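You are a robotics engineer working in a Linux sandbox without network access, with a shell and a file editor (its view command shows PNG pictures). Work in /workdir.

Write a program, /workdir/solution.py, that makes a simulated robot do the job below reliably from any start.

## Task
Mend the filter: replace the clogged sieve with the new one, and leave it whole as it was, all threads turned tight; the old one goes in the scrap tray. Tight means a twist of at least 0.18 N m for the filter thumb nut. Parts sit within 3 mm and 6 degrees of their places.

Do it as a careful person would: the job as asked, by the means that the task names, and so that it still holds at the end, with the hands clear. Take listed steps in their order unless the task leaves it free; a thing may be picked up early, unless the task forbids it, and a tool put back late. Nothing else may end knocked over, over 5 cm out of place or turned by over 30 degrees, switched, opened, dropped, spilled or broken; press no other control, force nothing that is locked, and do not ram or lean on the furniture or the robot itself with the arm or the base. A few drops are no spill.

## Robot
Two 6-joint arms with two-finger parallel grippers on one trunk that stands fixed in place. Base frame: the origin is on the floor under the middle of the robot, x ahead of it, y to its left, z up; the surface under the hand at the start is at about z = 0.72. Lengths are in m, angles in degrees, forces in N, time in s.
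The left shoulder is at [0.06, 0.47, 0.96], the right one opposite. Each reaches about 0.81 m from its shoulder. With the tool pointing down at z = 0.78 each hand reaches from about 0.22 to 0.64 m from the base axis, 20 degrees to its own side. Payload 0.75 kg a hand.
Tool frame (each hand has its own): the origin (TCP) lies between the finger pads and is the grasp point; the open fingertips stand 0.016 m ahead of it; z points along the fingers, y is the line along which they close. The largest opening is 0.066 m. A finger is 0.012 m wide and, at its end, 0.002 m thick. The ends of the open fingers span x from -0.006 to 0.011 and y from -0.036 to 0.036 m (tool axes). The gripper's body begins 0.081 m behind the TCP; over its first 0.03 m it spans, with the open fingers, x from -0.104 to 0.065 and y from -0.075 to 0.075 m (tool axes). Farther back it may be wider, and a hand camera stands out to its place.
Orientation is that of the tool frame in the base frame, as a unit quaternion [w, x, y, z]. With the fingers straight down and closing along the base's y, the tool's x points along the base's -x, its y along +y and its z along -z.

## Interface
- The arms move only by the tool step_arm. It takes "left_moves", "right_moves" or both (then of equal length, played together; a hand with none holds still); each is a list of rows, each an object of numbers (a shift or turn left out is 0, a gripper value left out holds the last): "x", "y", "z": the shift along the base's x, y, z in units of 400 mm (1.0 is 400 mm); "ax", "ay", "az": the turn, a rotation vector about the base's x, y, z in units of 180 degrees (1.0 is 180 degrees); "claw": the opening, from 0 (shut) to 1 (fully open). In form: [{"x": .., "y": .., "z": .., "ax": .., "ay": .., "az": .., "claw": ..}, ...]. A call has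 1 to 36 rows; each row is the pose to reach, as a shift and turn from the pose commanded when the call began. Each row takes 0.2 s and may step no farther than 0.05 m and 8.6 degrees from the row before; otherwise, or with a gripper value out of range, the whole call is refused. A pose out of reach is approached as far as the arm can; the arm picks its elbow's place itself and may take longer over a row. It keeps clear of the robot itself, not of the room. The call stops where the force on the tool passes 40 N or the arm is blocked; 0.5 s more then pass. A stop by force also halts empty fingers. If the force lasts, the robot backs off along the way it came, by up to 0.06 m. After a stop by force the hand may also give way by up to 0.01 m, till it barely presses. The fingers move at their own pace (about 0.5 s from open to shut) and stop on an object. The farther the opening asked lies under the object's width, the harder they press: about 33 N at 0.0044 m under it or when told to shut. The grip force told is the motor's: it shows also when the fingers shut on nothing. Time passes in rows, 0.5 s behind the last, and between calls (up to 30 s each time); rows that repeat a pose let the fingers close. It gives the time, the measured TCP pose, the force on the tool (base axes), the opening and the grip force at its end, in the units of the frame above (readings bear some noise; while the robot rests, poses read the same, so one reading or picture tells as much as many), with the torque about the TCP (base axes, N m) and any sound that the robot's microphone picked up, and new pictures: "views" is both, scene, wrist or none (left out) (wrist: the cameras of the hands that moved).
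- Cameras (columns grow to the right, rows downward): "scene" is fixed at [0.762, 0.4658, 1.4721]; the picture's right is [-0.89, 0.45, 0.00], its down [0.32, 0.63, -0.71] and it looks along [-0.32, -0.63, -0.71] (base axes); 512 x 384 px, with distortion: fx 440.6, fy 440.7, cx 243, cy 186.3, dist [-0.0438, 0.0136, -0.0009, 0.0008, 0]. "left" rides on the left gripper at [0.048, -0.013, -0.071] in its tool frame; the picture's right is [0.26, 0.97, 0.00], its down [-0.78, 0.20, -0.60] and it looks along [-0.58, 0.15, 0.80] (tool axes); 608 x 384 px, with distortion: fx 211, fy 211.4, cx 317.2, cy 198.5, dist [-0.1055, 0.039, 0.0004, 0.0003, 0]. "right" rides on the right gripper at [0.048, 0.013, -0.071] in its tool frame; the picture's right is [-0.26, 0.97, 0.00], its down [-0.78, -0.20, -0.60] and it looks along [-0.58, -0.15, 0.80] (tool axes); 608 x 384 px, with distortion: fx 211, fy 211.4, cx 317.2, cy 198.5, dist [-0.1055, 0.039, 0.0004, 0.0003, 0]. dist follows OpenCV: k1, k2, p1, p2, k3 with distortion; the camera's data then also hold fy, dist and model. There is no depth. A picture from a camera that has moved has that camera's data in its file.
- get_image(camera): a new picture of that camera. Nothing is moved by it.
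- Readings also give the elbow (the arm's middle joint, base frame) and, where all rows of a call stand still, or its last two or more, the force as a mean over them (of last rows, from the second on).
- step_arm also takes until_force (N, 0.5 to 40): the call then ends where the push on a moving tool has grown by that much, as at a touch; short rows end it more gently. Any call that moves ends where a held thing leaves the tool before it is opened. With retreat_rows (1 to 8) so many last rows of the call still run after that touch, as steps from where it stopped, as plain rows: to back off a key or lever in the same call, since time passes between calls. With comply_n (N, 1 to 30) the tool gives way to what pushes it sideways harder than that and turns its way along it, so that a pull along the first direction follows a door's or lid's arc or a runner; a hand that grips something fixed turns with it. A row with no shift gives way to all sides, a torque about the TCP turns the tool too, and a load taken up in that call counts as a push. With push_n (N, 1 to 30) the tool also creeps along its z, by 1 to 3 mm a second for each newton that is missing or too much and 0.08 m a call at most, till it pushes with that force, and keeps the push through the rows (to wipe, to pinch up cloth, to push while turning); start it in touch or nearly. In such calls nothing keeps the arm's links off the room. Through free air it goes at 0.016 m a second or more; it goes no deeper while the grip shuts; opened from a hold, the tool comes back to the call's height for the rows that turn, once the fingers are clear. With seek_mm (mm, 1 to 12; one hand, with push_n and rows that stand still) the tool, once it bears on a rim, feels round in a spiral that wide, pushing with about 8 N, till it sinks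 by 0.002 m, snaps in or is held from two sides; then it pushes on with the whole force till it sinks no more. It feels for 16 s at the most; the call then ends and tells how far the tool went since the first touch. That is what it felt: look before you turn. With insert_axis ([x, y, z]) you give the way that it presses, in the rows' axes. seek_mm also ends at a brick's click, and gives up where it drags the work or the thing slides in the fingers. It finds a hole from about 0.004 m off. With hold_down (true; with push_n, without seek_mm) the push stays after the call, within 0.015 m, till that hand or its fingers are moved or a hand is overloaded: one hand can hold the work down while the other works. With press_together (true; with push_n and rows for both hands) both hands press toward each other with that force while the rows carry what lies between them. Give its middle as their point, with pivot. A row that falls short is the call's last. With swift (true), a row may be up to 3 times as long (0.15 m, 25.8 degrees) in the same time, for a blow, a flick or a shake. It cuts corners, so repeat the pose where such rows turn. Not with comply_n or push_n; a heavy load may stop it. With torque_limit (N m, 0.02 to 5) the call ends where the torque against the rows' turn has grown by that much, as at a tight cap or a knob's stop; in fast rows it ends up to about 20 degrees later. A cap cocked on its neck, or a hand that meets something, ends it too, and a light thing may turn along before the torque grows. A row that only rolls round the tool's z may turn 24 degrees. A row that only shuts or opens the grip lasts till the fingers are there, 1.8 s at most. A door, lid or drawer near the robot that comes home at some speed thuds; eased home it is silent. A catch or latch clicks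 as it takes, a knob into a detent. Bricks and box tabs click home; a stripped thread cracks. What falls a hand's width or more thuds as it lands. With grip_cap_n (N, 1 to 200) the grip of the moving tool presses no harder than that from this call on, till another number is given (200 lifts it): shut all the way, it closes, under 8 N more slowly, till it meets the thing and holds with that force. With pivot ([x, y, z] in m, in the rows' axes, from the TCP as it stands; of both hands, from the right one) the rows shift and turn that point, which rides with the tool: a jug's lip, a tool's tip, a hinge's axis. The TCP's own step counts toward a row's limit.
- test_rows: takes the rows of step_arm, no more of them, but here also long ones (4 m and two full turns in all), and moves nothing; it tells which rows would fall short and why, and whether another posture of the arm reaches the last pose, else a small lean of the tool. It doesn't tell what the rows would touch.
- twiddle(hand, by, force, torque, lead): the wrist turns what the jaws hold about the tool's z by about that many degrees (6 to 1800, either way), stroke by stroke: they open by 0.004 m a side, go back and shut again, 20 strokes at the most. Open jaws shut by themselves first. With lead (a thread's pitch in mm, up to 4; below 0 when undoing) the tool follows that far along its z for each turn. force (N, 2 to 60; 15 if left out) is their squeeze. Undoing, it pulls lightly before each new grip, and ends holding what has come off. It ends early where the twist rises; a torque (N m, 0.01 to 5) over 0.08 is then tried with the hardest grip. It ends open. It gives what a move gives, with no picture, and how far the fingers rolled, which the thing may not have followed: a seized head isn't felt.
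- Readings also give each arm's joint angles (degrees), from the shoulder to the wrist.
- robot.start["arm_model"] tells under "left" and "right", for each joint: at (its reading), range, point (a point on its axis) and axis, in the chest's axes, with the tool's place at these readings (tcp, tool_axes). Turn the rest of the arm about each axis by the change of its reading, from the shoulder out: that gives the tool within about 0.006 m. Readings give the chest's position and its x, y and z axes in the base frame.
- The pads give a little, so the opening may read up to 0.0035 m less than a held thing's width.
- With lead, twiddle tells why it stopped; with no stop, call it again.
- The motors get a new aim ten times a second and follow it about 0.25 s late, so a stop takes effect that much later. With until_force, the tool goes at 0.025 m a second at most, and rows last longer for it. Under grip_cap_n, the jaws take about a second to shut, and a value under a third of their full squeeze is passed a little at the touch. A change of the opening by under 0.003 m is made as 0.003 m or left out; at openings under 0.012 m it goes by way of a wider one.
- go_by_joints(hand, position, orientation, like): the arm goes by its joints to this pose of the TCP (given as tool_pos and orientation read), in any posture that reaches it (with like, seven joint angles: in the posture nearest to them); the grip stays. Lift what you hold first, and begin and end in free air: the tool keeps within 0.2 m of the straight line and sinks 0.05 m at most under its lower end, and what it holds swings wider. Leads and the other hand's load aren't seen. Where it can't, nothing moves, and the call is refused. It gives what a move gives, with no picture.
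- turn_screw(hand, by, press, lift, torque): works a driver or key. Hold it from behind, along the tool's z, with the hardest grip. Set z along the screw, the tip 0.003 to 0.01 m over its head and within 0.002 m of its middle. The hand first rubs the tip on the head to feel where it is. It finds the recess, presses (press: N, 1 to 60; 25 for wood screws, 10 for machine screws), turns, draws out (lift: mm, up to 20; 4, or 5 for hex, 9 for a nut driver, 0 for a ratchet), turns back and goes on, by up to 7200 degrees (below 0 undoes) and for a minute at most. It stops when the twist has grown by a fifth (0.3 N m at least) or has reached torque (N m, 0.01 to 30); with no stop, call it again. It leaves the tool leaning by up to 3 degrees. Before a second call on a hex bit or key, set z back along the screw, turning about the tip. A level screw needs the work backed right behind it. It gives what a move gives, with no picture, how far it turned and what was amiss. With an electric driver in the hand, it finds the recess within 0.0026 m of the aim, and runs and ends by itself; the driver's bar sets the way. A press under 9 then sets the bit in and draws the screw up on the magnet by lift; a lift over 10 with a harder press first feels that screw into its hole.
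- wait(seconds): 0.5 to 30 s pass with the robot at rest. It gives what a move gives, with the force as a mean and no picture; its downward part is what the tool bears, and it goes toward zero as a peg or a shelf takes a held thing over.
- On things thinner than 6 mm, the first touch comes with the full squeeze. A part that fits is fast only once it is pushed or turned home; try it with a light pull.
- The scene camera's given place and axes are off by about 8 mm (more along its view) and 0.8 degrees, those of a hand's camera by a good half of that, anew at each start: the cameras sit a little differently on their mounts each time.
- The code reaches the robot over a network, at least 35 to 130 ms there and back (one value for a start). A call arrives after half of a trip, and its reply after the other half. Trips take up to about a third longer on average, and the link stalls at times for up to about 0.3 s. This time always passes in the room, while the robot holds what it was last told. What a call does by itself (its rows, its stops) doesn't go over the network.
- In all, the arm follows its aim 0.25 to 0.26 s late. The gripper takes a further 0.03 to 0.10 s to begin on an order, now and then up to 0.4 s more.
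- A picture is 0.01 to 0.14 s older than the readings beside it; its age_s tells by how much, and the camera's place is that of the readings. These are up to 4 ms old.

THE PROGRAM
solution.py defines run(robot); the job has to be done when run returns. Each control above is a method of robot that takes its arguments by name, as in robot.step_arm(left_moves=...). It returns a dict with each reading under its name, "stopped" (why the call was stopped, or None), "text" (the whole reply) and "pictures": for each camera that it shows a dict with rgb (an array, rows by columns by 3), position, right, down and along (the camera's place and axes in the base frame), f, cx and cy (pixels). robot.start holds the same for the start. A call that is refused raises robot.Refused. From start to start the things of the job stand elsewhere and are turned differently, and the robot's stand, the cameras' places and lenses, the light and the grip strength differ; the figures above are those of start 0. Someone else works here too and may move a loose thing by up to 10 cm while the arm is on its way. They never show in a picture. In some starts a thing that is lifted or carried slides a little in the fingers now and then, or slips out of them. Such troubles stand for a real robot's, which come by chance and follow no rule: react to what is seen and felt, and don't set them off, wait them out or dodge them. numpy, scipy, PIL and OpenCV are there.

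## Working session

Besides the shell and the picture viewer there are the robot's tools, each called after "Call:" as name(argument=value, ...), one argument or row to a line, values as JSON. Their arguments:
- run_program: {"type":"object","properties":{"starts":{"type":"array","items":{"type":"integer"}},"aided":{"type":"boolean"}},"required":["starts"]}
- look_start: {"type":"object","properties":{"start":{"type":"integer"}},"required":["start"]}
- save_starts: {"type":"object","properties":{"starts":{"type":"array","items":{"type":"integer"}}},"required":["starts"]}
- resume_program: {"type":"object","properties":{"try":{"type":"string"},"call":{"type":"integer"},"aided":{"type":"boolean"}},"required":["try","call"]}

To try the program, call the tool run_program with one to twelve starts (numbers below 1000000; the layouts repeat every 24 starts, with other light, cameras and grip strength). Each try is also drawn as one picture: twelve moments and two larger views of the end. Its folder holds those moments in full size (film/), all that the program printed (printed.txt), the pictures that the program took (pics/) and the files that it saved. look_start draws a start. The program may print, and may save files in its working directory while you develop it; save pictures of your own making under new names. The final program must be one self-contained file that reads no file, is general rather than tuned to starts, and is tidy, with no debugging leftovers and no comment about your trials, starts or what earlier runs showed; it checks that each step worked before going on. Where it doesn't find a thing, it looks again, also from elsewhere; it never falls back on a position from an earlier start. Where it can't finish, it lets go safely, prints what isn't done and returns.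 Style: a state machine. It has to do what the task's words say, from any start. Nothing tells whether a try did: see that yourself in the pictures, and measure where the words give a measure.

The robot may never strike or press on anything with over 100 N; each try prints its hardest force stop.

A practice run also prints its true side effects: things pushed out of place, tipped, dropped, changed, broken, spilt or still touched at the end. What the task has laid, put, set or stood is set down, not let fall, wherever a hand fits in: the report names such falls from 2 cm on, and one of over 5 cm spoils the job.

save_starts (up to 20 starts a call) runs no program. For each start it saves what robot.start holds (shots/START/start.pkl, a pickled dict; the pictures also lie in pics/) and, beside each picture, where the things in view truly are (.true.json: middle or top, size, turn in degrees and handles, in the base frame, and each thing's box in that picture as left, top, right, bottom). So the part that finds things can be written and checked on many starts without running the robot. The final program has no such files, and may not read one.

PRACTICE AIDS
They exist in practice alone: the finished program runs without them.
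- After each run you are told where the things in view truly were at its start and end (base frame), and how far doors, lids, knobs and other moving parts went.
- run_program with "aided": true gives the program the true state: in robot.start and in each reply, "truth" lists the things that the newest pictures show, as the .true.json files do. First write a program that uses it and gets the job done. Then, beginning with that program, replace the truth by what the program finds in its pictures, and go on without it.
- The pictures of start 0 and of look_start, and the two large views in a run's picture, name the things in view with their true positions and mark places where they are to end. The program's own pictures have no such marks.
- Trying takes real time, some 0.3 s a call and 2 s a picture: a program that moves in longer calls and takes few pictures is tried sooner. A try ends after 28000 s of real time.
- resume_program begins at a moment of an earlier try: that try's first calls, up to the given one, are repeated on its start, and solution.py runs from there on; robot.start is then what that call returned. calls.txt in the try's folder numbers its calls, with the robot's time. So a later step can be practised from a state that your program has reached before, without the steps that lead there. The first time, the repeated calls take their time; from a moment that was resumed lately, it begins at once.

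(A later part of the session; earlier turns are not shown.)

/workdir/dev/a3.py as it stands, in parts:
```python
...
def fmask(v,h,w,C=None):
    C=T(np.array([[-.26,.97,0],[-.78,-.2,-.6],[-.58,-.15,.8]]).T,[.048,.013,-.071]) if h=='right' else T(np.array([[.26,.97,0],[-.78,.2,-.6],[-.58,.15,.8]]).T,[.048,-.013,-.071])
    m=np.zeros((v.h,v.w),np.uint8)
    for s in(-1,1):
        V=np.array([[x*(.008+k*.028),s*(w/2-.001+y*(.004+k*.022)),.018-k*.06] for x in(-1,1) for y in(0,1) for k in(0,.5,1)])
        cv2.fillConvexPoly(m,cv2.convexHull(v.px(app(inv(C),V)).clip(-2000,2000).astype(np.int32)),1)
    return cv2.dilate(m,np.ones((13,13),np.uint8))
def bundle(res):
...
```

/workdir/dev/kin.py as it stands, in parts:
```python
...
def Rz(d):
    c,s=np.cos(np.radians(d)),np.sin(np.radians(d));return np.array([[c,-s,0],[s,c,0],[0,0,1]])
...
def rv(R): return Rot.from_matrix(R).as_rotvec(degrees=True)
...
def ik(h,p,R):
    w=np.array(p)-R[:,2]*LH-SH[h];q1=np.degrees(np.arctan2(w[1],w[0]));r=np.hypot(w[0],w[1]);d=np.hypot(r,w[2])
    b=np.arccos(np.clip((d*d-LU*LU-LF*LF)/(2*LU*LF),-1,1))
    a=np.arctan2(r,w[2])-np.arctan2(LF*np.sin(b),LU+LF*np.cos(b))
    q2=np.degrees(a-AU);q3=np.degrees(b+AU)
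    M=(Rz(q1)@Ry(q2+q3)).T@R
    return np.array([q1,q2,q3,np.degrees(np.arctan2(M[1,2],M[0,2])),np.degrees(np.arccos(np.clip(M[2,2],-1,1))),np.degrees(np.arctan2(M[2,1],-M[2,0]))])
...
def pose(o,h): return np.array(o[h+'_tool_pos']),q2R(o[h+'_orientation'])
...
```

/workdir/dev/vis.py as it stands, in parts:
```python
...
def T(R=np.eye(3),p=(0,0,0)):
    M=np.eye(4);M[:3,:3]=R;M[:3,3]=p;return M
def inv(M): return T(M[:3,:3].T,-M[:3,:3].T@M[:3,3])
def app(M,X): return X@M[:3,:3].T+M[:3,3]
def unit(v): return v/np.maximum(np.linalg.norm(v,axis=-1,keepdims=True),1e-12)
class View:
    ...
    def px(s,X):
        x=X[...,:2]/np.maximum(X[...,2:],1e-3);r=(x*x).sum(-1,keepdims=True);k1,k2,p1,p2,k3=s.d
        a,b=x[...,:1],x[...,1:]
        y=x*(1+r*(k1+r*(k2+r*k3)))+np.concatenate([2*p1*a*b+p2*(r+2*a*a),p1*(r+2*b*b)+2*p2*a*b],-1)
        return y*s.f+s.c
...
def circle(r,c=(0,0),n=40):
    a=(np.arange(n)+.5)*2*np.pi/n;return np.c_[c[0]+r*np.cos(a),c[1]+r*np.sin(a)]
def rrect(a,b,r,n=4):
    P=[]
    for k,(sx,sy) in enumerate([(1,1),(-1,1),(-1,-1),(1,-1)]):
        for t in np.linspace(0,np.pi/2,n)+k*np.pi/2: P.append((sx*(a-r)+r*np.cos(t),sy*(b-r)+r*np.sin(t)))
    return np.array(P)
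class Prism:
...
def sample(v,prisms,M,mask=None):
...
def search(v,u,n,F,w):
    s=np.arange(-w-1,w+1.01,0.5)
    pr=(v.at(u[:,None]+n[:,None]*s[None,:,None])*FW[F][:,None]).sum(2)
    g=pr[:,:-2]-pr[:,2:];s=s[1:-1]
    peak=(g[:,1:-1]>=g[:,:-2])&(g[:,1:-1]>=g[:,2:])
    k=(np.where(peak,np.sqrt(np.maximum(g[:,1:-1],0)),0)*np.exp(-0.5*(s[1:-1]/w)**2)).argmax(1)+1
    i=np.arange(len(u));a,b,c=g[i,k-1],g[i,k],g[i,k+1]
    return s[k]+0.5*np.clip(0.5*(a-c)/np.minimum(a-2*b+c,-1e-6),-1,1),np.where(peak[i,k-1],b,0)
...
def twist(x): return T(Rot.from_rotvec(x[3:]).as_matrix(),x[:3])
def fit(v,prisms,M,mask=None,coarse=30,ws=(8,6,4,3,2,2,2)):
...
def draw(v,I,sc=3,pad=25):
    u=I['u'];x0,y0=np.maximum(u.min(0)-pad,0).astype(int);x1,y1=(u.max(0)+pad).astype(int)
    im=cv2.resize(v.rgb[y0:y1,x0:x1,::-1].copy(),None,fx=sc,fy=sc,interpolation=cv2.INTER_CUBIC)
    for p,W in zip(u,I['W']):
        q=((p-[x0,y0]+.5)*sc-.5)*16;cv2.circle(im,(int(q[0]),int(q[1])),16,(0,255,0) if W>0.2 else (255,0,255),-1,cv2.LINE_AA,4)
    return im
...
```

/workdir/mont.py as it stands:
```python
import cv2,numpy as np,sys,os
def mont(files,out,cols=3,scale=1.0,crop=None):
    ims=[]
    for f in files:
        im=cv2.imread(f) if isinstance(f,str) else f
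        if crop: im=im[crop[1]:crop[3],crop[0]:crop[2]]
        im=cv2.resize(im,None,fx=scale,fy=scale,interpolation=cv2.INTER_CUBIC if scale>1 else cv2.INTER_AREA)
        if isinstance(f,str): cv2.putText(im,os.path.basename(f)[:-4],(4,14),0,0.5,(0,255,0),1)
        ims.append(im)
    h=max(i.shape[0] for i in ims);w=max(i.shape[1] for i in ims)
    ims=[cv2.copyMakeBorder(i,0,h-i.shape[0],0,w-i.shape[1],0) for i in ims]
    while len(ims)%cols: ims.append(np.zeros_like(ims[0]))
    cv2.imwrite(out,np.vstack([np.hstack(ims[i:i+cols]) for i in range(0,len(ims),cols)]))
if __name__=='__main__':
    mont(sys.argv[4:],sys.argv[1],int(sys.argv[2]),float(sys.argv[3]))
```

View /workdir/tmp/a.png

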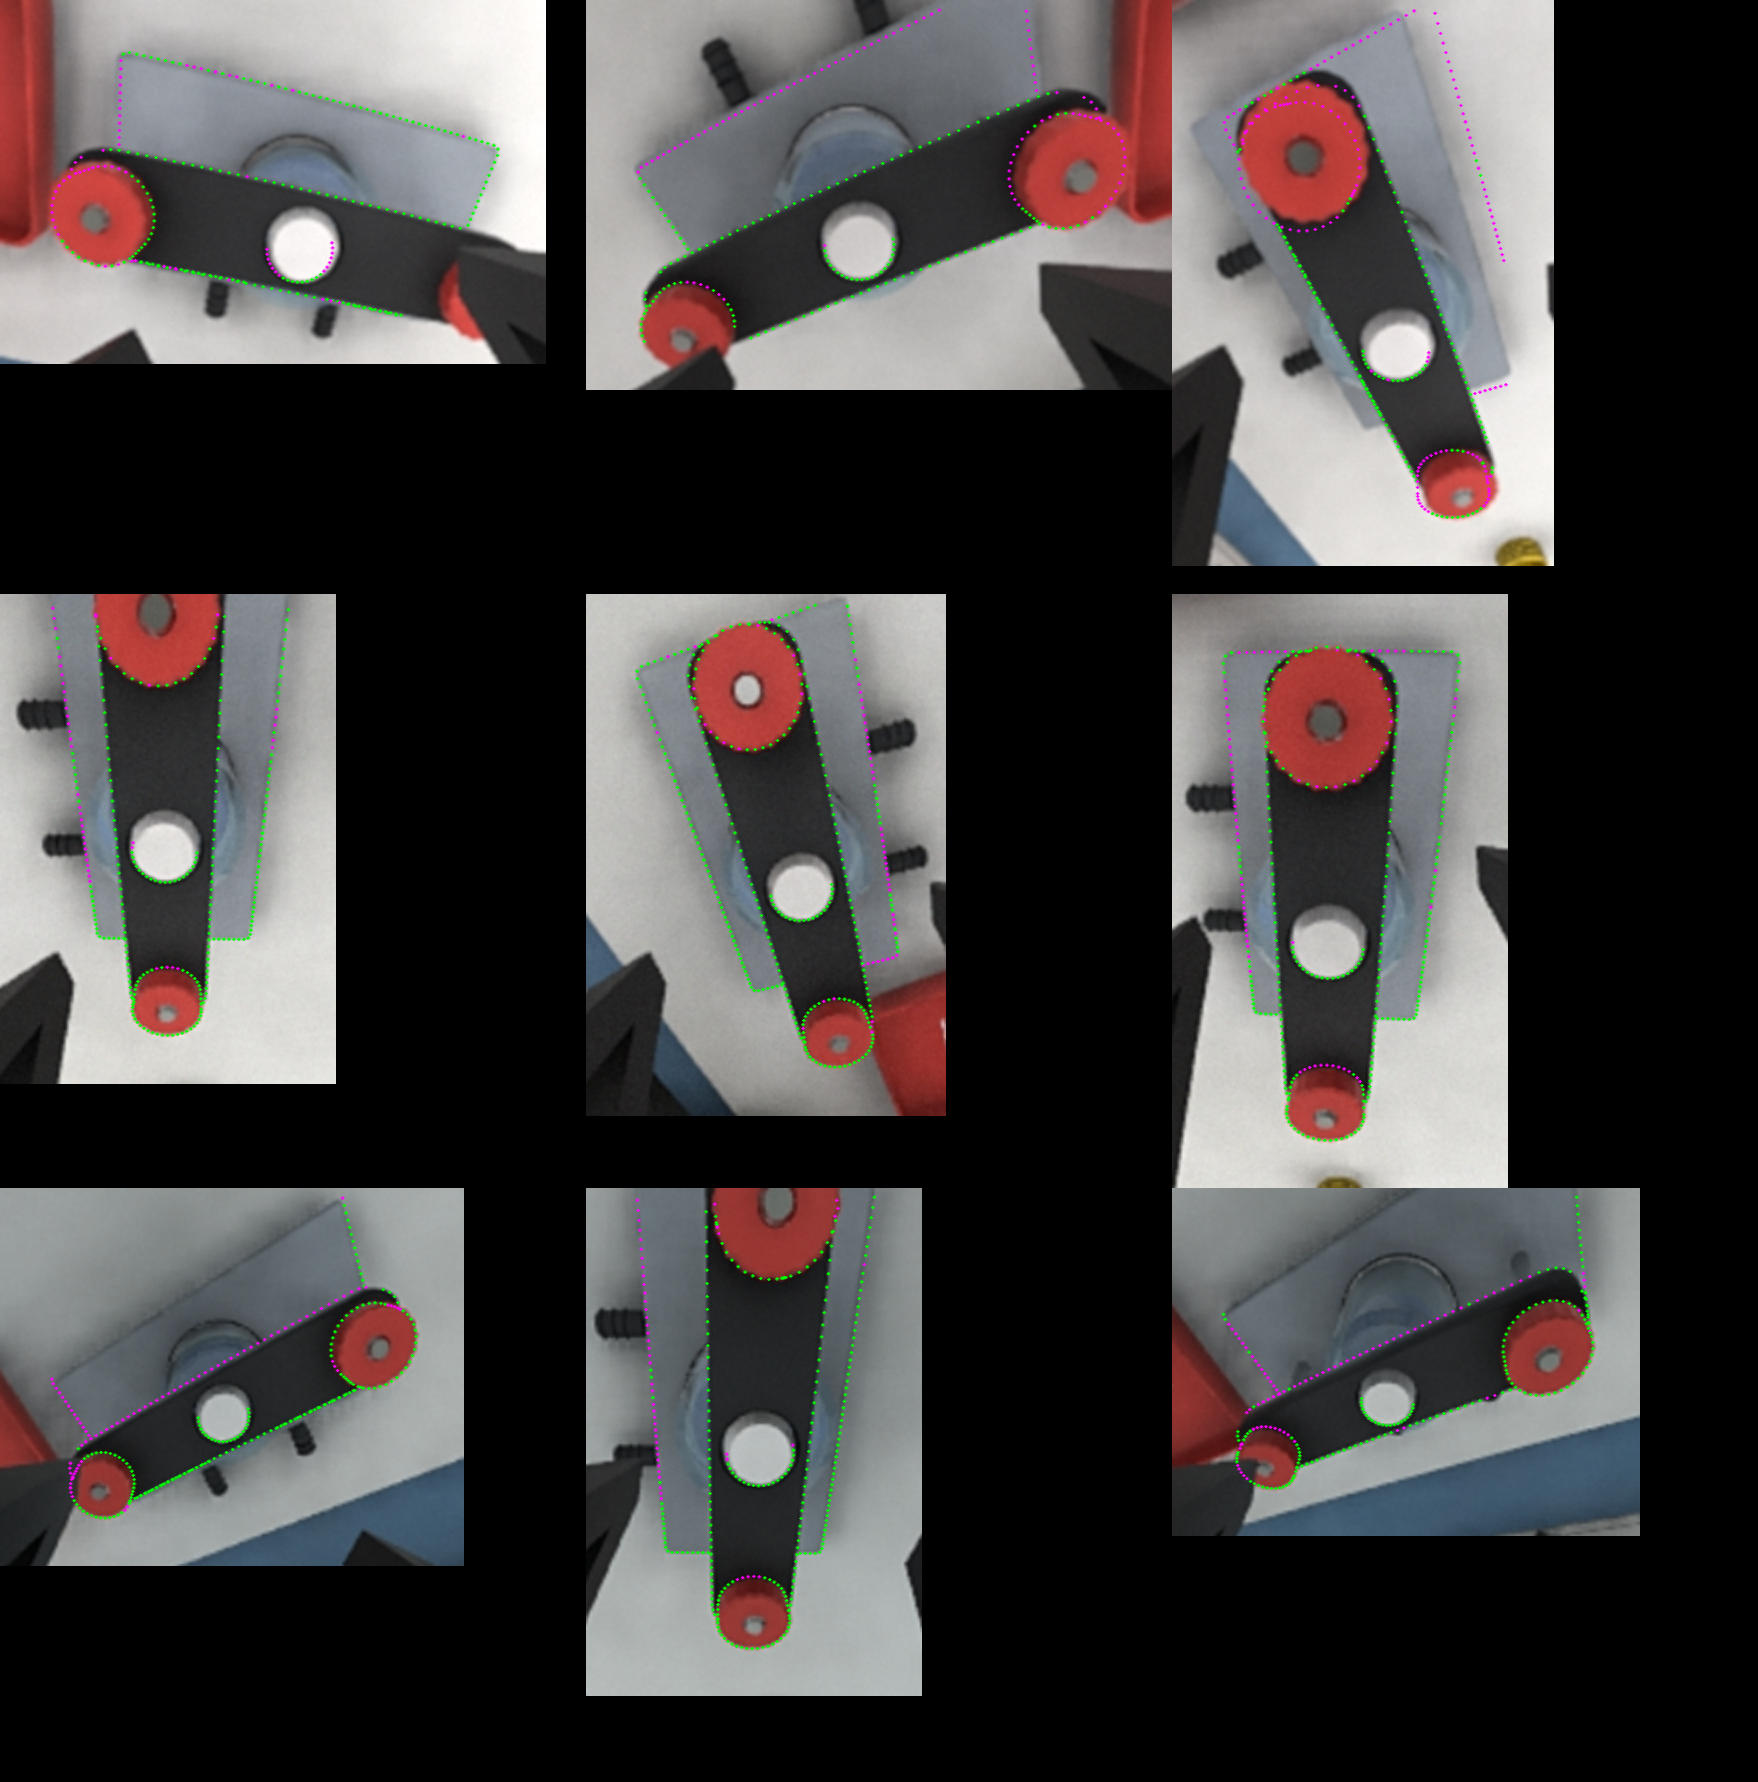

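```bash
cd /workdir; cat >> dev/vis.py <<'EOF'

def grads(v,sig):
    if not hasattr(v,'_g'): v._g={}
    if sig not in v._g:
        b=cv2.GaussianBlur(v.im,(0,0),sig)@FW.T.astype(np.float32);k=np.hypot(sig,1.2)*2.5
        v._g[sig]=(np.gradient(b,axis=1)*k,np.gradient(b,axis=0)*k)
    return v._g[sig]
def hunt(v,prisms,M,L,mask=None,seed=0,n=600):
    """L: 6xk root of prior covariance of the twist in the object frame"""
    rng=np.random.default_rng(seed);k=L.shape[1]
    P,u,nn,F,G=sample(v,prisms,M,None)
    i=rng.permutation(len(P))[:160];P,nn,F=P[i],nn[i],F[i]
    Z=rng.normal(size=(n*4,k))
    for sig,jit in ((4,.3),(4,.2),(2.5,.15),(2.5,.1),(2.5,.07),(1.2,.05),(1.2,.03),(1.2,0)):
        X=Z@L.T;Rm=Rot.from_rotvec(X[:,3:]).as_matrix()
        U=v.px(app(M,P@Rm.transpose(0,2,1)+X[:,None,:3]));x=np.clip(U[...,0]+.5,0,v.w-1).astype(int);y=np.clip(U[...,1]+.5,0,v.h-1).astype(int)
        gx,gy=grads(v,sig);g=-(gx[y,x,F]*nn[:,0]+gy[y,x,F]*nn[:,1])
        s=np.tanh(g/0.15)
        if mask is not None: s=np.where(mask[y,x]>0,0.2,s)
        S=s.mean(1)-0.004*(Z*Z).sum(1);o=np.argsort(-S)[:n//12];best=Z[o[0]];E=Z[o]
        Z=E[rng.integers(len(E),size=n)]+rng.normal(size=(n,k))*jit*.5+0.5*(E[rng.integers(len(E),size=n)]-E[rng.integers(len(E),size=n)]);Z[:len(E)]=E
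    return M@twist(L@best)
def quality(I): return float((np.clip(I['g']/.04,0,1)*np.exp(-.5*(I['r']/.8)**2)).mean())
def about(c,st,sr):
    L=np.diag([st]*3+[np.radians(sr)]*3);L[:3,3:]=np.cross(np.eye(3),c).T*-np.radians(sr);return L
EOF
cat > dev/a4.py <<'EOF'
import sys,time;sys.path[:0]=['/workdir/dev','/workdir']
from a3 import *
def model():
    m=[Prism(rrect(.085,.045,.002,2),0,.014,far='dark',name='plate'),
       Prism(rrect(.0748,.0158,.010),.0772,.0878,far='dark',foot='dark',name='bar'),
       Prism(circle(.0107),.088,.0908,far='light',name='knob'),
       Prism(circle(.0285),.016,.070,name='dome')]
    for s in(-1,1):
        m.append(Prism(circle(.0136,(s*.06,0)),.0926,.1023,far='red',foot='red',side='red',name='nut'))
        m.append(Prism(circle(.0035,(s*.06,0)),.014,.076,name='stud'))
    return m
if __name__=='__main__':
  res=[];out={}
  for run in ('007_start13','007_start20','007_start16'):
    log=pickle.load(open(f'/workdir/runs/{run}/log.pkl','rb'));out[run]=[]
    th=[t for t in log[2][3]['truth'] if 'dome' in t['name']][0];H=T(Rz(th['yaw']),th['centre'][:2]+[.728])
    for tag,h,qc,o in log:
        if tag not in('hi','roll','pose') or not o['pictures']: continue
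        v=View(o['pictures'][h]);mask=fmask(v,h,o[h+'_opening']);p,R=pose(o,h);t0=time.time()
        c=[fit(v,model(),hunt(v,model(),inv(v.read)@H,about(app(inv(H),p),.004,3.5),mask,seed=k),mask,coarse=0,ws=(6,4,3,3,3)) for k in range(3)]
        M,I=max(c,key=lambda x:quality(x[1]))
        C=H@inv(M)
        print(tag,ik(h,p,R).round(0),'dcam',((C[:3,3]-v.read[:3,3])*1e3).round(1),'rot',rv(C[:3,:3]@v.read[:3,:3].T).round(1),[round(quality(x[1]),2) for x in c],round(time.time()-t0,1))
        res.append((v,M,I));out[run].append((tag,h,qc,p,R,v.read,C,quality(I),I['cov']))
  bundle([r for r in res if quality(r[2])>.6])
  pickle.dump(out,open('/workdir/tmp/cal.pkl','wb'))
EOF
python3 dev/a4.py | sed 's/  */ /g' | awk 'NR<=50||NR>72'
```

```text
(no output)
```

```bash
cd /workdir; python3 dev/a4.py > tmp/o.txt 2>&1;  sed 's/  */ /g' tmp/o.txt| awk 'NR<=50||NR>72'
```

```text
bash:  1688 Killed                     python3 dev/a4.py > tmp/o.txt 2>&1
```

```bash
cd /workdir; sed -i 's/k=np.hypot(sig,1.2)\*2.5/k=float(np.hypot(sig,1.2)*2.5)/' dev/vis.py; sed -i 's/        C=H@inv(M)$/        C=H@inv(M);v._g={}/' dev/a4.py; python3 dev/a4.py > tmp/o.txt 2>&1;  sed 's/  */ /g' tmp/o.txt| awk 'NR<=50||NR>72'
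```

```text
hi [48. 26. 79. -0. 75. -0.] dcam [ 4.7 0.2 -5.4] rot [ 3.7 3.2 -5.9] [0.83, 0.82, 0.83] 0.6
roll [48. 29. 83. -0. 68. -0.] dcam [-16.8 15.7 -7.8] rot [-2.4 -6. -6.2] [0.55, 0.56, 0.55] 0.5
roll [48. 29. 83. -1. 69. 55.] dcam [ 6.7 -1.8 -1. ] rot [ 2.2 2.8 -6.5] [0.73, 0.73, 0.73] 0.5
roll [ 48. 29. 82. -2. 70. 110.] dcam [-2.5 -1.4 -3.7] rot [-0.3 0.3 -6.6] [0.55, 0.58, 0.57] 0.5
roll [ 48. 30. 81. -1. 71. 165.] dcam [ -2. -10.7 -5.9] rot [ 3. 3.7 -6.4] [0.75, 0.75, 0.75] 0.5
roll [48. 30. 82. -2. 69. 81.] dcam [ 7.4 -7.8 -2.5] rot [ 2.9 3.3 -6.5] [0.73, 0.73, 0.73] 0.5
roll [ 48. 30. 83. -0. 69. -20.] dcam [ 2.4 1.9 -6.8] rot [ 3.5 3.1 -6.5] [0.83, 0.83, 0.83] 0.5
roll [ 48. 30. 83. 1. 70. -71.] dcam [-2.9 1.4 -9.3] rot [ 3.6 3.5 -6.6] [0.73, 0.72, 0.72] 0.5
roll [ 48. 30. 81. 0. 71. -120.] dcam [-6.4 -2.9 -9.1] rot [ 3.3 3.6 -6.5] [0.86, 0.86, 0.87] 0.5
roll [ 48. 30. 81. -1. 72. -165.] dcam [ -3.7 -10.4 -7.3] rot [ 3.9 4.2 -6.7] [0.75, 0.75, 0.74] 0.5
roll [ 48. 30. 81. 0. 70. -91.] dcam [-5.1 -0.1 -9.4] rot [ 3.6 3.5 -6.6] [0.85, 0.85, 0.85] 0.5
roll [48. 30. 83. -0. 68. -1.] dcam [ 5.1 0.9 -5. ] rot [ 3.3 3.1 -6.6] [0.82, 0.56, 0.57] 0.5
pose [48. 21. 99. -0. 60. 0.] dcam [-9. 14. -7.9] rot [-2. -3.4 -7.3] [0.56, 0.56, 0.57] 0.6
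pose [48. 27. 91. -0. 51. 0.] dcam [-6.5 11.7 -6.8] rot [-1. -4.2 -6.6] [0.61, 0.61, 0.62] 0.5
pose [ 53. 30. 83. 0. 67. -46.] dcam [-13.5 10.8 -9.1] rot [-0.4 -2.5 -6.4] [0.66, 0.67, 0.67] 0.5
pose [43. 30. 84. -0. 66. 45.] dcam [ 8.5 -4.7 -3.2] rot [ 3.4 3.1 -6.7] [0.61, 0.61, 0.75] 0.5
pose [ 48. 10. 107. 0. 43. -0.] dcam [-19. 19.2 -7.4] rot [-1.9 -5.8 -6.6] [0.51, 0.51, 0.51] 0.5
pose [48. 34. 78. -0. 79. 0.] dcam [-13.8 11.7 -8.7] rot [-2.2 -5.4 -6.3] [0.54, 0.54, 0.54] 0.5
pose [48. 26. 91. -0. 64. -0.] dcam [-9.7 14.6 -8.3] rot [-2.3 -4.1 -6.9] [0.51, 0.5, 0.5] 0.5
pose [48. 24. 89. -0. 67. 0.] dcam [ 4.9 1.4 -5.6] rot [ 3.4 3.1 -6.6] [0.79, 0.79, 0.79] 0.5
pose [48. 25. 90. 0. 64. -0.] dcam [-12.5 15.2 -8.4] rot [-2.1 -5. -6.6] [0.49, 0.44, 0.5] 0.5
pose [49. 26. 90. 0. 64. 1.] dcam [ 4.9 2. -5.1] rot [ 3.1 3.1 -6.9] [0.79, 0.79, 0.79] 0.5
pose [48. 26. 90. 0. 64. 0.] dcam [-9.5 13.9 -8.1] rot [-1.7 -3.9 -6.8] [0.51, 0.51, 0.51] 0.5
pose [47. 26. 90. -0. 64. -1.] dcam [ 4.8 1.6 -6.1] rot [ 3.4 2.9 -6.8] [0.78, 0.5, 0.78] 0.5
pose [48. 26. 90. -0. 63. 0.] dcam [-9.8 15.5 -6.7] rot [-2.6 -3.6 -7. ] [0.52, 0.45, 0.44] 0.5
hi [53. 36. 61. 0. 83. -0.] dcam [-10.4 5. -3.3] rot [ 2.9 -3.8 -1.5] [0.87, 0.87, 0.87] 0.5
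roll [53. 38. 66. -0. 75. -0.] dcam [-9.5 4.9 -3.2] rot [ 2.8 -3.6 -1.4] [0.84, 0.84, 0.84] 0.5
roll [53. 38. 66. -1. 76. 55.] dcam [-11.2 6.8 -1.3] rot [ 2.6 -3.5 -1.4] [0.8, 0.8, 0.81] 0.5
roll [ 54. 38. 66. -2. 76. 110.] dcam [-11.4 10. 1.5] rot [ 2.2 -3.3 -1.3] [0.82, 0.83, 0.82] 0.5
roll [ 54. 39. 64. -2. 78. 165.] dcam [-15. 21.5 0.8] rot [-1.8 -5.5 -1.3] [0.61, 0.61, 0.61] 0.5
roll [54. 39. 66. -2. 76. 81.] dcam [-11.5 8.9 0.2] rot [ 2.1 -3.4 -1.4] [0.8, 0.79, 0.79] 0.4
roll [ 53. 39. 66. -0. 76. -20.] dcam [ 6.3 -13.9 -5.1] rot [10.6 2.8 -1.6] [0.56, 0.57, 0.57] 0.5
roll [ 53. 39. 65. -0. 78. -70.] dcam [-5.7 6.3 -0.9] rot [ 3. -3. -1.5] [0.72, 0.72, 0.72] 0.5
roll [ 53. 40. 64. -1. 79. -120.] dcam [-4.8 8. 2.1] rot [ 3. -2.5 -1.4] [0.63, 0.64, 0.63] 0.5
roll [ 53. 40. 63. -2. 79. -164.] dcam [ 15.3 -16.4 -0.1] rot [13.4 6. -1.7] [0.5, 0.52, 0.5] 0.5
roll [ 53. 40. 63. -0. 79. -91.] dcam [-5.2 7.4 0.6] rot [ 2.9 -2.8 -1.4] [0.71, 0.71, 0.71] 0.5
roll [53. 40. 66. -0. 76. -1.] dcam [-9.5 4.8 -2.9] rot [ 2.8 -3.6 -1.3] [0.83, 0.83, 0.83] 0.4
pose [53. 29. 85. 0. 66. -0.] dcam [ 6.7 -14.2 -5.8] rot [11. 3.5 -1.4] [0.51, 0.51, 0.51] 0.5
pose [53. 35. 76. 0. 57. -0.] dcam [-8.5 5.8 -2. ] rot [ 3.1 -3.1 -1.2] [0.88, 0.6, 0.88] 0.5
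pose [ 58. 40. 67. -0. 74. -46.] dcam [-7. 5.6 -1.8] rot [ 3.3 -2.9 -1.3] [0.85, 0.85, 0.85] 0.5
pose [49. 39. 67. 0. 74. 46.] dcam [-4.2 -0.1 -1.4] rot [ 5.1 -0.7 -1.7] [0.52, 0.52, 0.52] 0.5
pose [54. 18. 96. -1. 47. 1.] dcam [-8.9 5.9 -1. ] rot [ 3.4 -2.9 -1. ] [0.88, 0.88, 0.88] 0.5
pose [53. 45. 60. -0. 87. 0.] dcam [-9.4 4.5 -4.4] rot [ 2.6 -3.9 -1.2] [0.81, 0.82, 0.82] 0.5
pose [53. 35. 76. 0. 70. -0.] dcam [-9.2 4.7 -3.8] rot [ 3. -3.6 -1.3] [0.79, 0.79, 0.79] 0.5
pose [53. 33. 74. -0. 72. 0.] dcam [-9.4 5. -3.6] rot [ 3. -3.7 -1.3] [0.86, 0.87, 0.86] 0.5
pose [53. 35. 75. 0. 70. -0.] dcam [-9. 4.6 -3.7] rot [ 2.9 -3.6 -1.3] [0.8, 0.8, 0.79] 0.5
pose [55. 34. 75. -0. 70. 1.] dcam [-9.4 5. -3.7] rot [ 3.1 -3.6 -1.3] [0.86, 0.86, 0.86] 0.5
pose [53. 34. 75. 0. 70. -0.] dcam [-9.1 4.7 -3.7] rot [ 2.9 -3.6 -1.3] [0.81, 0.81, 0.81] 0.5
pose [52. 34. 75. 0. 70. -2.] dcam [ 6.4 -13.5 -6. ] rot [10.9 3.3 -1.6] [0.53, 0.53, 0.53] 0.5
pose [53. 35. 75. -0. 70. 0.] dcam [-9.1 5. -3.3] rot [ 3. -3.5 -1.3] [0.85, 0.4, 0.85] 0.5
pose [-41. 35. 74. -0. 71. 0.] dcam [-4.6 -9.7 0.1] rot [-3.1 0.2 2.5] [0.83, 0.83, 0.83] 0.5
pose [-42. 35. 74. -0. 71. -1.] dcam [-4.5 -9.3 0.3] rot [-3.3 0.2 2.4] [0.84, 0.84, 0.84] 0.5
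pose [-41. 35. 74. 0. 71. 0.] dcam [-4.6 -9.3 -0. ] rot [-3.3 0.1 2.4] [0.84, 0.85, 0.84] 0.5
bar.far do 0.03 dz -0.23 n 3001
bar.foot do -0.10 dz 0.58 n 1100
knob.far do 0.13 dz -0.44 n 1085
nut.far do 0.06 dz -0.34 n 1545
nut.foot do 0.07 dz 0.11 n 1184
nut.side do 0.08 dz 0.00 n 338
plate.far do -0.13 dz 0.33 n 2349
```

```bash
cd /workdir; cat > dev/a5.py <<'EOF'
import sys,time;sys.path[:0]=['/workdir/dev','/workdir']
from a3 import *
from scipy.optimize import least_squares
def model():
    m=[Prism(rrect(.0849,.0449,.002,2),0,.014,far='dark',name='plate'),
       Prism(rrect(.0748,.0158,.010),.0775,.0873,far='dark',foot='dark',name='bar'),
       Prism(circle(.0108),.088,.0901,far='light',name='knob'),
       Prism(circle(.0285),.016,.070,name='dome')]
    for s in(-1,1):
        m.append(Prism(circle(.01365,(s*.06,0)),.0925,.1017,far='red',foot='red',side='red',name='nut'))
        m.append(Prism(circle(.0035,(s*.06,0)),.014,.076,name='stud'))
    return m
def camera(x,h,q,mount):
    p,R=fk(h,q+x[:6]);return T(vr(x[12:15])@R,p+x[15:18]*1e-3)@mount@T(vr(x[9:12]),x[6:9]*1e-3)
if __name__=='__main__':
  res=[];out={}
  for run in ('007_start13','007_start20','007_start16'):
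    log=pickle.load(open(f'/workdir/runs/{run}/log.pkl','rb'));D=out[run]=[];E=None
    th=[t for t in log[2][3]['truth'] if 'dome' in t['name']][0];H=T(Rz(th['yaw']),th['centre'][:2]+[.728])
    for tag,h,qc,o in log:
        if tag not in('hi','roll','pose') or not o['pictures']: continue
        v=View(o['pictures'][h]);mask=fmask(v,h,o[h+'_opening']);p,R=pose(o,h);tool=T(R,p);mount=inv(tool)@v.read
        C0=v.read if E is None else T(E[0]@R,p+E[1])@mount
        M=hunt(v,model(),inv(C0)@H,about(app(inv(H),p),.004,3.5 if E is None else .5),mask)
        M,I=fit(v,model(),M,mask,coarse=0,ws=(6,4,3,3,3));v._g={}
        C=H@inv(M);t2=C@inv(mount)
        if E is None: E=(t2[:3,:3]@R.T,t2[:3,3]-p)
        res.append((v,M,I));D.append((ik(h,p,R),mount,M,I,tag))
    mount=np.mean([d[1] for d in D],0)
    for name,pri in (('joints',[4]*6+[3]*3+[.4]*3+[1e-3]*6),('rigid',[1e-3]*6+[3]*3+[.4]*3+[5]*6),('both',[4]*6+[3]*3+[.4]*3+[5]*6)):
        pri=np.array(pri+[.3,.3,.3]);
        def f(x,full=False):
            r=[];ee=[]
            Hx=H@T(Rz(x[20]),[x[18]*1e-3,x[19]*1e-3,0])
            for q,_,M,I,tag in D:
                d=inv(M)@inv(camera(x,h,q,mount))@Hx;e=np.r_[d[:3,3],np.radians(rv(d[:3,:3]))]
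                r.append(np.linalg.cholesky(np.linalg.inv(I['cov']*4+np.diag([2e-4]*3+[1e-3]*3)**2)).T@e);ee.append(np.r_[(app(d,np.array([0,0,.09]))-[0,0,.09])*1e3,np.degrees(e[3:])])
            return np.array(ee) if full else np.r_[np.concatenate(r),x/pri]
        s=least_squares(f,np.zeros(21),loss='soft_l1',f_scale=2);e=f(s.x,True)
        print(run,name,'cost %.0f'%s.cost,s.x.round(1),'\n    rms',np.sqrt((e**2).mean(0)).round(2))
        if name=='joints': out[run+'x']=s.x
        if name=='joints' and run=='007_start13':
            for d,ee in zip(D,e): print('     ',d[0].round(0),ee.round(1),round(quality(d[3]),2))
  bundle([r for r in res if quality(r[2])>.6])
  pickle.dump({k:v for k,v in out.items() if k.endswith('x')},open('/workdir/tmp/cal.pkl','wb'))
EOF
python3 dev/a5.py 2>&1| sed 's/  */ /g'
```

```text
007_start13 joints cost 35 [-2. -0.6 0.5 5.2 0.2 2.5 -2.1 -1.2 11.9 -0.5 -0.1 0. 0. 0. 0. -0. -0. -0. -0.2 0. -0. ] 
 rms [0.24 0.22 0.45 0.22 0.13 0.08]
 [48. 26. 79. -0. 75. -0.] [ 0.1 0.2 0.1 0.1 0.1 -0.1] 0.83
 [48. 29. 83. -0. 68. -0.] [ 0.3 0. 0. 0.1 0.1 -0.1] 0.84
 [48. 29. 83. -1. 69. 55.] [-0.4 -1. 1.8 0.6 -0.3 0. ] 0.74
 [ 48. 29. 82. -2. 70. 110.] [-0. 0.1 0.2 -0. -0. -0.1] 0.81
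 [ 48. 30. 81. -1. 71. 165.] [-0. 0. 0.1 0. 0. 0.1] 0.75
 [48. 30. 82. -2. 69. 81.] [-0. 0.1 0.1 0. 0. -0.1] 0.75
 [ 48. 30. 83. -0. 69. -20.] [ 0.3 0.1 -0. -0. 0.1 0.1] 0.84
 [ 48. 30. 83. 1. 70. -71.] [-0. 0.1 -0.4 -0.2 0.2 -0.1] 0.74
 [ 48. 30. 81. 0. 71. -120.] [-0.1 -0. -0. 0.3 0. -0. ] 0.88
 [ 48. 30. 81. -1. 72. -165.] [ 0.2 0.2 0.6 -0.8 -0.1 -0.1] 0.75
 [ 48. 30. 81. 0. 70. -91.] [ 0.2 0. 0. 0. 0.2 -0.1] 0.86
 [48. 30. 83. -0. 68. -1.] [ 0.1 0.1 0.1 0. -0. 0.1] 0.82
 [48. 21. 99. -0. 60. 0.] [-0.3 0. -0.4 -0.1 0.1 0. ] 0.85
 [48. 27. 91. -0. 51. 0.] [ 0.1 -0.2 -0. -0. 0.1 0.1] 0.83
 [ 53. 30. 83. 0. 67. -46.] [ 0.1 -0.1 0.2 0.1 0.1 0. ] 0.85
 [43. 30. 84. -0. 66. 45.] [ 0.4 0.1 -0.2 -0.2 -0. -0.1] 0.75
 [ 48. 10. 107. 0. 43. -0.] [ 0.1 -0.3 0.1 -0. 0.3 0. ] 0.85
 [48. 34. 78. -0. 79. 0.] [ 0.2 -0. -0.5 -0. 0. 0.1] 0.83
 [48. 26. 91. -0. 64. -0.] [-0.3 -0. -0.1 -0.1 0.1 0.1] 0.78
 [48. 24. 89. -0. 67. 0.] [-0.2 -0.1 0. -0. 0.1 -0. ] 0.8
 [48. 25. 90. 0. 64. -0.] [-0. 0. -0.3 -0.1 0.1 0. ] 0.81
 [49. 26. 90. 0. 64. 1.] [ 0.1 -0.1 -0. 0.1 -0. 0. ] 0.79
 [48. 26. 90. 0. 64. 0.] [-0.6 0.1 0.5 -0.1 0.1 0. ] 0.78
 [47. 26. 90. -0. 64. -1.] [-0.2 0. -0.1 -0.1 0. 0.1] 0.78
 [48. 26. 90. -0. 63. 0.] [ 0.3 0.1 -0.4 -0.1 0. -0.1] 0.78
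007_start13 rigid cost 104 [ 0. -0. -0. 0. 0. -0. -2.6 0.2 10.5 -0.4 0.3 -0.6 3.3 3.6 -7.3 -1.9 -1.1 1.7 -0. 0. -0. ] 
 rms [0.25 0.78 0.48 0.33 0.17 0.22]
007_start13 both cost 30 [-1.9 -0.3 -0.1 4.7 0.5 2.4 -2. -0.4 10.9 -0.4 -0.1 -0. 0.4 0.3 -0.4 -1.9 -0.8 -1.6 -0. 0. 0. ] 
 rms [0.21 0.22 0.45 0.22 0.11 0.07]
007_start20 joints cost 70 [ 1.4 -0.9 0.9 -1.2 -3.6 2.3 -3.1 -4.6 1.3 -0.8 0. 0.1 0. -0. 0. -0. -0. -0. -3.5 -0.1 0.8] 
 rms [0.38 0.26 0.36 0.34 0.15 0.08]
007_start20 rigid cost 102 [ 0. -0. -0. -0. -0. 0. -1. -5.1 2. -0.7 -1.4 1.9 2.3 -3.1 1. -4.7 10.6 4.4 0. 0. -0.1] 
 rms [0.68 0.46 1.22 0.34 0.1 0.11]
007_start20 both cost 33 [ 0.7 0. -0.3 -1.4 -3.4 2.3 -3. -2.2 -1.5 -0.7 -0. 0.1 0.2 0.1 -0. -10.6 -1.4 -1.8 -0. 0. 0.2] 
 rms [0.2 0.21 0.31 0.33 0.1 0.08]
007_start16 joints cost 65 [ 0.7 -1.2 1.1 -2.7 -1.4 -0.2 -9.2 -2.7 5.2 -0.7 -0.1 0. -0. -0. 0. -0. 0. 0. 0.7 1. -0.6] 
 rms [0.24 0.36 0.6 0.56 0.21 0.13]
007_start16 rigid cost 84 [ 0. -0. -0. -0. -0. 0. -7.3 -1.2 3.2 -0.6 -1.4 1.8 -3. 0.4 4.3 -2.2 -2.2 2.8 -0. 0. -0.2] 
 rms [0.32 0.39 0.72 0.55 0.25 0.24]
007_start16 both cost 39 [ 1.2 -0.2 -0.1 -2.5 -1.5 0.1 -9.2 -0.6 2.7 -0.6 -0.1 0.1 -0. 0.3 0.3 -8.1 -0.3 -0.6 0. 0. -0.2] 
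 rms [0.15 0.25 0.45 0.55 0.2 0.13]
bar.far do 0.03 dz -0.08 n 4426
bar.foot do -0.08 dz 0.23 n 1178
knob.far do 0.10 dz -0.16 n 1422
nut.far do 0.04 dz -0.11 n 2190
nut.foot do 0.04 dz -0.01 n 1552
nut.side do 0.05 dz 0.00 n 465
plate.far do -0.01 dz 0.14 n 3480
```

```bash
cd /workdir; cat > dev/a6.py <<'EOF'
import sys,time;sys.path[:0]=['/workdir/dev','/workdir']
from a5 import *
cal=pickle.load(open('/workdir/tmp/cal.pkl','rb'))
def fpts(par,w):
    xa,xb,t,k0,k1,k2,k3,y0=par;P=[];Tn=[];O=[];G=[]
    for s in(-1,1):
        y=s*(w/2+y0*1e-3)
        for x in np.linspace(-.0035,.0035,6): P.append((x,y,.016));Tn.append((1,0,0));O.append((0,0,1));G.append('tip')
        for l in np.linspace(.002,.03,12): P.append((xb*1e-3-k1*l,y+s*k0*l,.016-l));Tn.append((-k1,s*k0,-1));O.append((-1,0,0));G.append('in')
        for l in np.linspace(.002,.03,12): P.append((xa*1e-3+k2*l,y+s*(t*1e-3+k3*l),.016-l));Tn.append((k2,s*k3,-1));O.append((1,s,0));G.append('out')
    return np.array(P),np.array(Tn,float),np.array(O,float),np.array(G)
pics=[]
for i,run in enumerate(('007_start13','007_start20','007_start16')):
    for tag,h,qc,o in pickle.load(open(f'/workdir/runs/{run}/log.pkl','rb')):
        if tag=='open' and o[h+'_opening']>.03:
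            v=View(o['pictures'][h]);p,R=pose(o,h);pics.append((i,v,inv(T(R,p))@v.read,o[h+'_opening']))
X0=[np.r_[cal[r+'x'][6:12]] for r in ('007_start13','007_start20','007_start16')]
x=np.r_[6,-6,1.5,0,.3,.3,.3,0,np.concatenate(X0)]
def proj(x,i,v,mount,w):
    P,Tn,O,G=fpts(x[:8],w);m=x[8+6*i:14+6*i];M=inv(mount@T(vr(m[3:]),m[:3]*1e-3))
    u=v.px(app(M,P));t=unit(v.px(app(M,P+1e-4*Tn))-u);n=np.c_[t[:,1],-t[:,0]];n*=np.sign(((v.px(app(M,P+1e-4*O))-u)*n).sum(1))[:,None]
    return u,n,G
for w in (22,16,12,8,5,3,2,2):
    obs=[]
    for pc in pics:
        u,n,G=proj(x,*pc);d,g=search(pc[1],u,n,np.full(len(u),FID['dark']),w);obs.append((u+n*d[:,None],n,np.clip(g/.08,0,1)*(g>.03)))
    def f(x):
        r=[((proj(x,*pc)[0]-o[0])*o[1]).sum(1)*o[2]/.3 for pc,o in zip(pics,obs)]
        for i in range(3): r.append((x[8+6*i:14+6*i]-X0[i])/[.7,.7,3,.15,.15,.15] )
        return np.concatenate(r+[[(x[0]-x[1]-12)/3,x[3]/.05]])
    s=least_squares(f,x,loss='cauchy',f_scale=max(1,w));x=s.x
print(x[:8],s.cost);print(x[8:].reshape(3,6).round(2));print(np.array(X0).round(2))
ims=[]
for pc,o in zip(pics,obs):
    u,n,G=proj(x,*pc);r=((u-o[0])*o[1]).sum(1);print(pc[0],pc[3],[(str(g),np.median(r[G==g]).round(2),r[G==g].std().round(2)) for g in('tip','in','out')].__repr__().replace('np.float64',''))
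    ims.append(draw(pc[1],dict(u=u,W=o[2]),2))
mont([ims[0],ims[2],ims[6],ims[8]],'/workdir/tmp/a.png',2)
for i,pc in enumerate(pics[::3]): m=x[8+6*i:14+6*i];print((pc[2]@T(vr(m[3:]),m[:3]*1e-3))[:3,3]*1e3,pc[2][:3,3]*1e3,(pc[2]@T(vr(X0[i][3:]),X0[i][:3]*1e-3))[:3,3]*1e3)
EOF
python3 dev/a6.py 2>&1| sed 's/  */ /g'
```

```text
[ 9.5333 -0.0263 2.8822 0.1025 0.363 0.2134 0.4104 -0.0188] 296.2558373985188
[[-1.94 -2.02 11.06 -0.43 -0.3 0.2 ]
 [-3.7 -3.71 -1.76 -0.63 0.25 0.23]
 [-8.23 -2.12 1.05 -0.84 -0.13 0.39]]
[[-2.1 -1.16 11.9 -0.45 -0.08 0. ]
 [-3.09 -4.61 1.35 -0.8 0. 0.08]
 [-9.19 -2.71 5.18 -0.74 -0.06 0.05]]
0 0.066 [('tip', (-0.01), (1.13)), ('in', (0.09), (0.16)), ('out', (-0.13), (0.22))]
0 0.05 [('tip', (0.17), (1.21)), ('in', (-0.08), (0.14)), ('out', (0.08), (0.2))]
0 0.035 [('tip', (0.07), (1.04)), ('in', (-0.02), (0.13)), ('out', (-0.04), (0.15))]
1 0.066 [('tip', (0.39), (1.24)), ('in', (-0.14), (0.36)), ('out', (-0.04), (0.42))]
1 0.05 [('tip', (0.34), (1.0)), ('in', (-0.02), (0.29)), ('out', (0.28), (0.32))]
1 0.035 [('tip', (0.5), (1.08)), ('in', (0.24), (0.47)), ('out', (-0.53), (0.48))]
2 0.066 [('tip', (0.22), (1.01)), ('in', (0.05), (0.7)), ('out', (-0.04), (0.24))]
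2 0.05 [('tip', (0.02), (1.09)), ('in', (-0.03), (0.76)), ('out', (-0.11), (0.19))]
2 0.0352 [('tip', (2.49), (1.49)), ('in', (-0.06), (0.61)), ('out', (0.15), (0.23))]
[ 43.6628 8.8059 -59.9944] [ 47.9573 11.9536 -70.0884] [ 42.5588 8.3482 -59.8347]
[ 53.194 9.3556 -69.2426] [ 48.3499 11.906 -70.0419] [ 51.9375 9.6611 -66.2144]
[ 46.0199 -22.0543 -69.3188] [ 47.0945 -13.8229 -71.4139] [ 43.8523 -22.4817 -65.6519]
```

View /workdir/tmp/a.png

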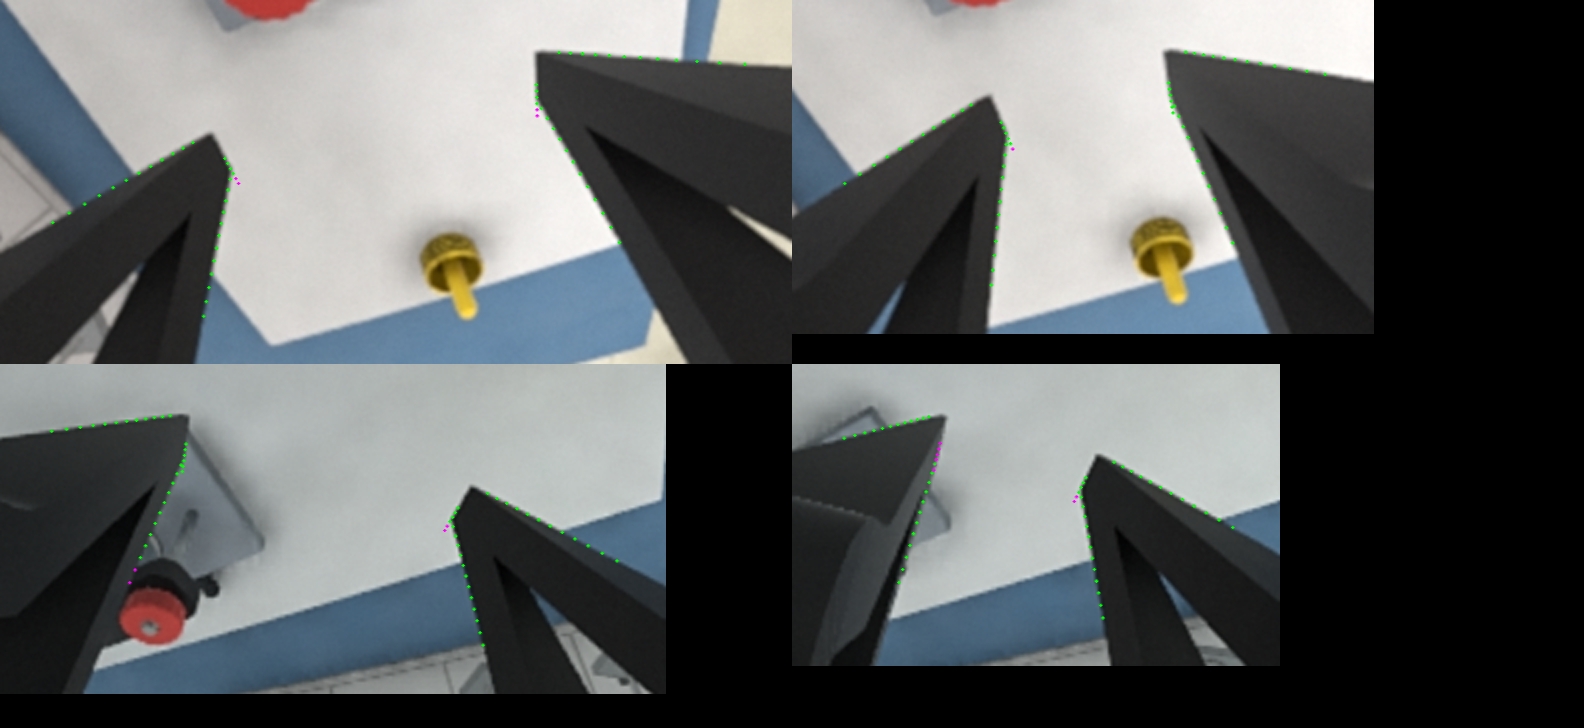

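```bash
cd /workdir; python3 - <<'EOF'
s=open('dev/a6.py').read()
s=s.replace("for x in np.linspace(-.0035,.0035,6): P.append((x,y,.016));Tn.append((1,0,0))","for x in np.linspace(xb+1.5,xa-2.5,6)*1e-3: P.append((x,y,.016+k4*(x-xb*1e-3)));Tn.append((1,0,k4))")
s=s.replace("xa,xb,t,k0,k1,k2,k3,y0=par","xa,xb,t,k0,k1,k2,k3,y0,k4=par").replace("x[:8]","x[:9]").replace("x[8+6*i:14+6*i]","x[9+6*i:15+6*i]").replace("x[8:]","x[9:]")
s=s.replace("np.r_[6,-6,1.5,0,.3,.3,.3,0,","np.r_[9,0,2,0,.3,.3,.3,0,0,").replace("(x[0]-x[1]-12)/3","(x[0]-x[1]-10)/3").replace("[.7,.7,3,","[1,1,4,")
s=s.replace("for i in range(3): r.append((x[9+6*i:15+6*i]-X0[i])/[1,1,4,.15,.15,.15] )","for i in range(3): Rm=pics[3*i][2][:3,:3];e=x[9+6*i:15+6*i]-X0[i];r.append(np.r_[Rm@e[:3],e[3:]]/[.3,.3,4,.15,.15,.15])")
open('dev/a6.py','w').write(s)
EOF
python3 dev/a6.py 2>&1| sed 's/  */ /g'
```

```text
[ 8.112 -1.4026 2.7804 0.1037 0.3646 0.213 0.4135 -0.0504 0.0217] 237.4886849978791
[[-1.62 -0.94 11.85 -0.49 -0.28 0.18]
 [-3.56 -2.5 -1.16 -0.64 0.39 0.24]
 [-8.63 -0.96 1.96 -0.8 -0.11 0.38]]
[[-2.1 -1.16 11.9 -0.45 -0.08 0. ]
 [-3.09 -4.61 1.35 -0.8 0. 0.08]
 [-9.19 -2.71 5.18 -0.74 -0.06 0.05]]
0 0.066 [('tip', (0.05), (0.14)), ('in', (0.1), (0.17)), ('out', (-0.18), (0.19))]
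0 0.05 [('tip', (-0.18), (0.17)), ('in', (-0.06), (0.16)), ('out', (0.22), (0.2))]
0 0.035 [('tip', (-0.12), (0.14)), ('in', (-0.0), (0.15)), ('out', (0.02), (0.17))]
1 0.066 [('tip', (-0.3), (0.32)), ('in', (-0.07), (0.37)), ('out', (0.04), (0.4))]
1 0.05 [('tip', (0.17), (0.2)), ('in', (0.04), (0.28)), ('out', (0.31), (0.26))]
1 0.035 [('tip', (0.08), (0.51)), ('in', (0.27), (0.49)), ('out', (-0.6), (0.44))]
2 0.066 [('tip', (0.07), (0.49)), ('in', (0.0), (0.71)), ('out', (-0.07), (0.24))]
2 0.05 [('tip', (0.01), (0.25)), ('in', (-0.05), (0.77)), ('out', (-0.13), (0.21))]
2 0.0352 [('tip', (0.25), (1.43)), ('in', (-0.11), (0.59)), ('out', (0.14), (0.24))]
[ 42.2882 8.7763 -60.0026] [ 47.9573 11.9536 -70.0884] [ 42.5588 8.3482 -59.8347]
[ 51.87 9.1491 -69.4848] [ 48.3499 11.906 -70.0419] [ 51.9375 9.6611 -66.2144]
[ 44.4965 -22.0658 -69.281 ] [ 47.0945 -13.8229 -71.4139] [ 43.8523 -22.4817 -65.6519]
```

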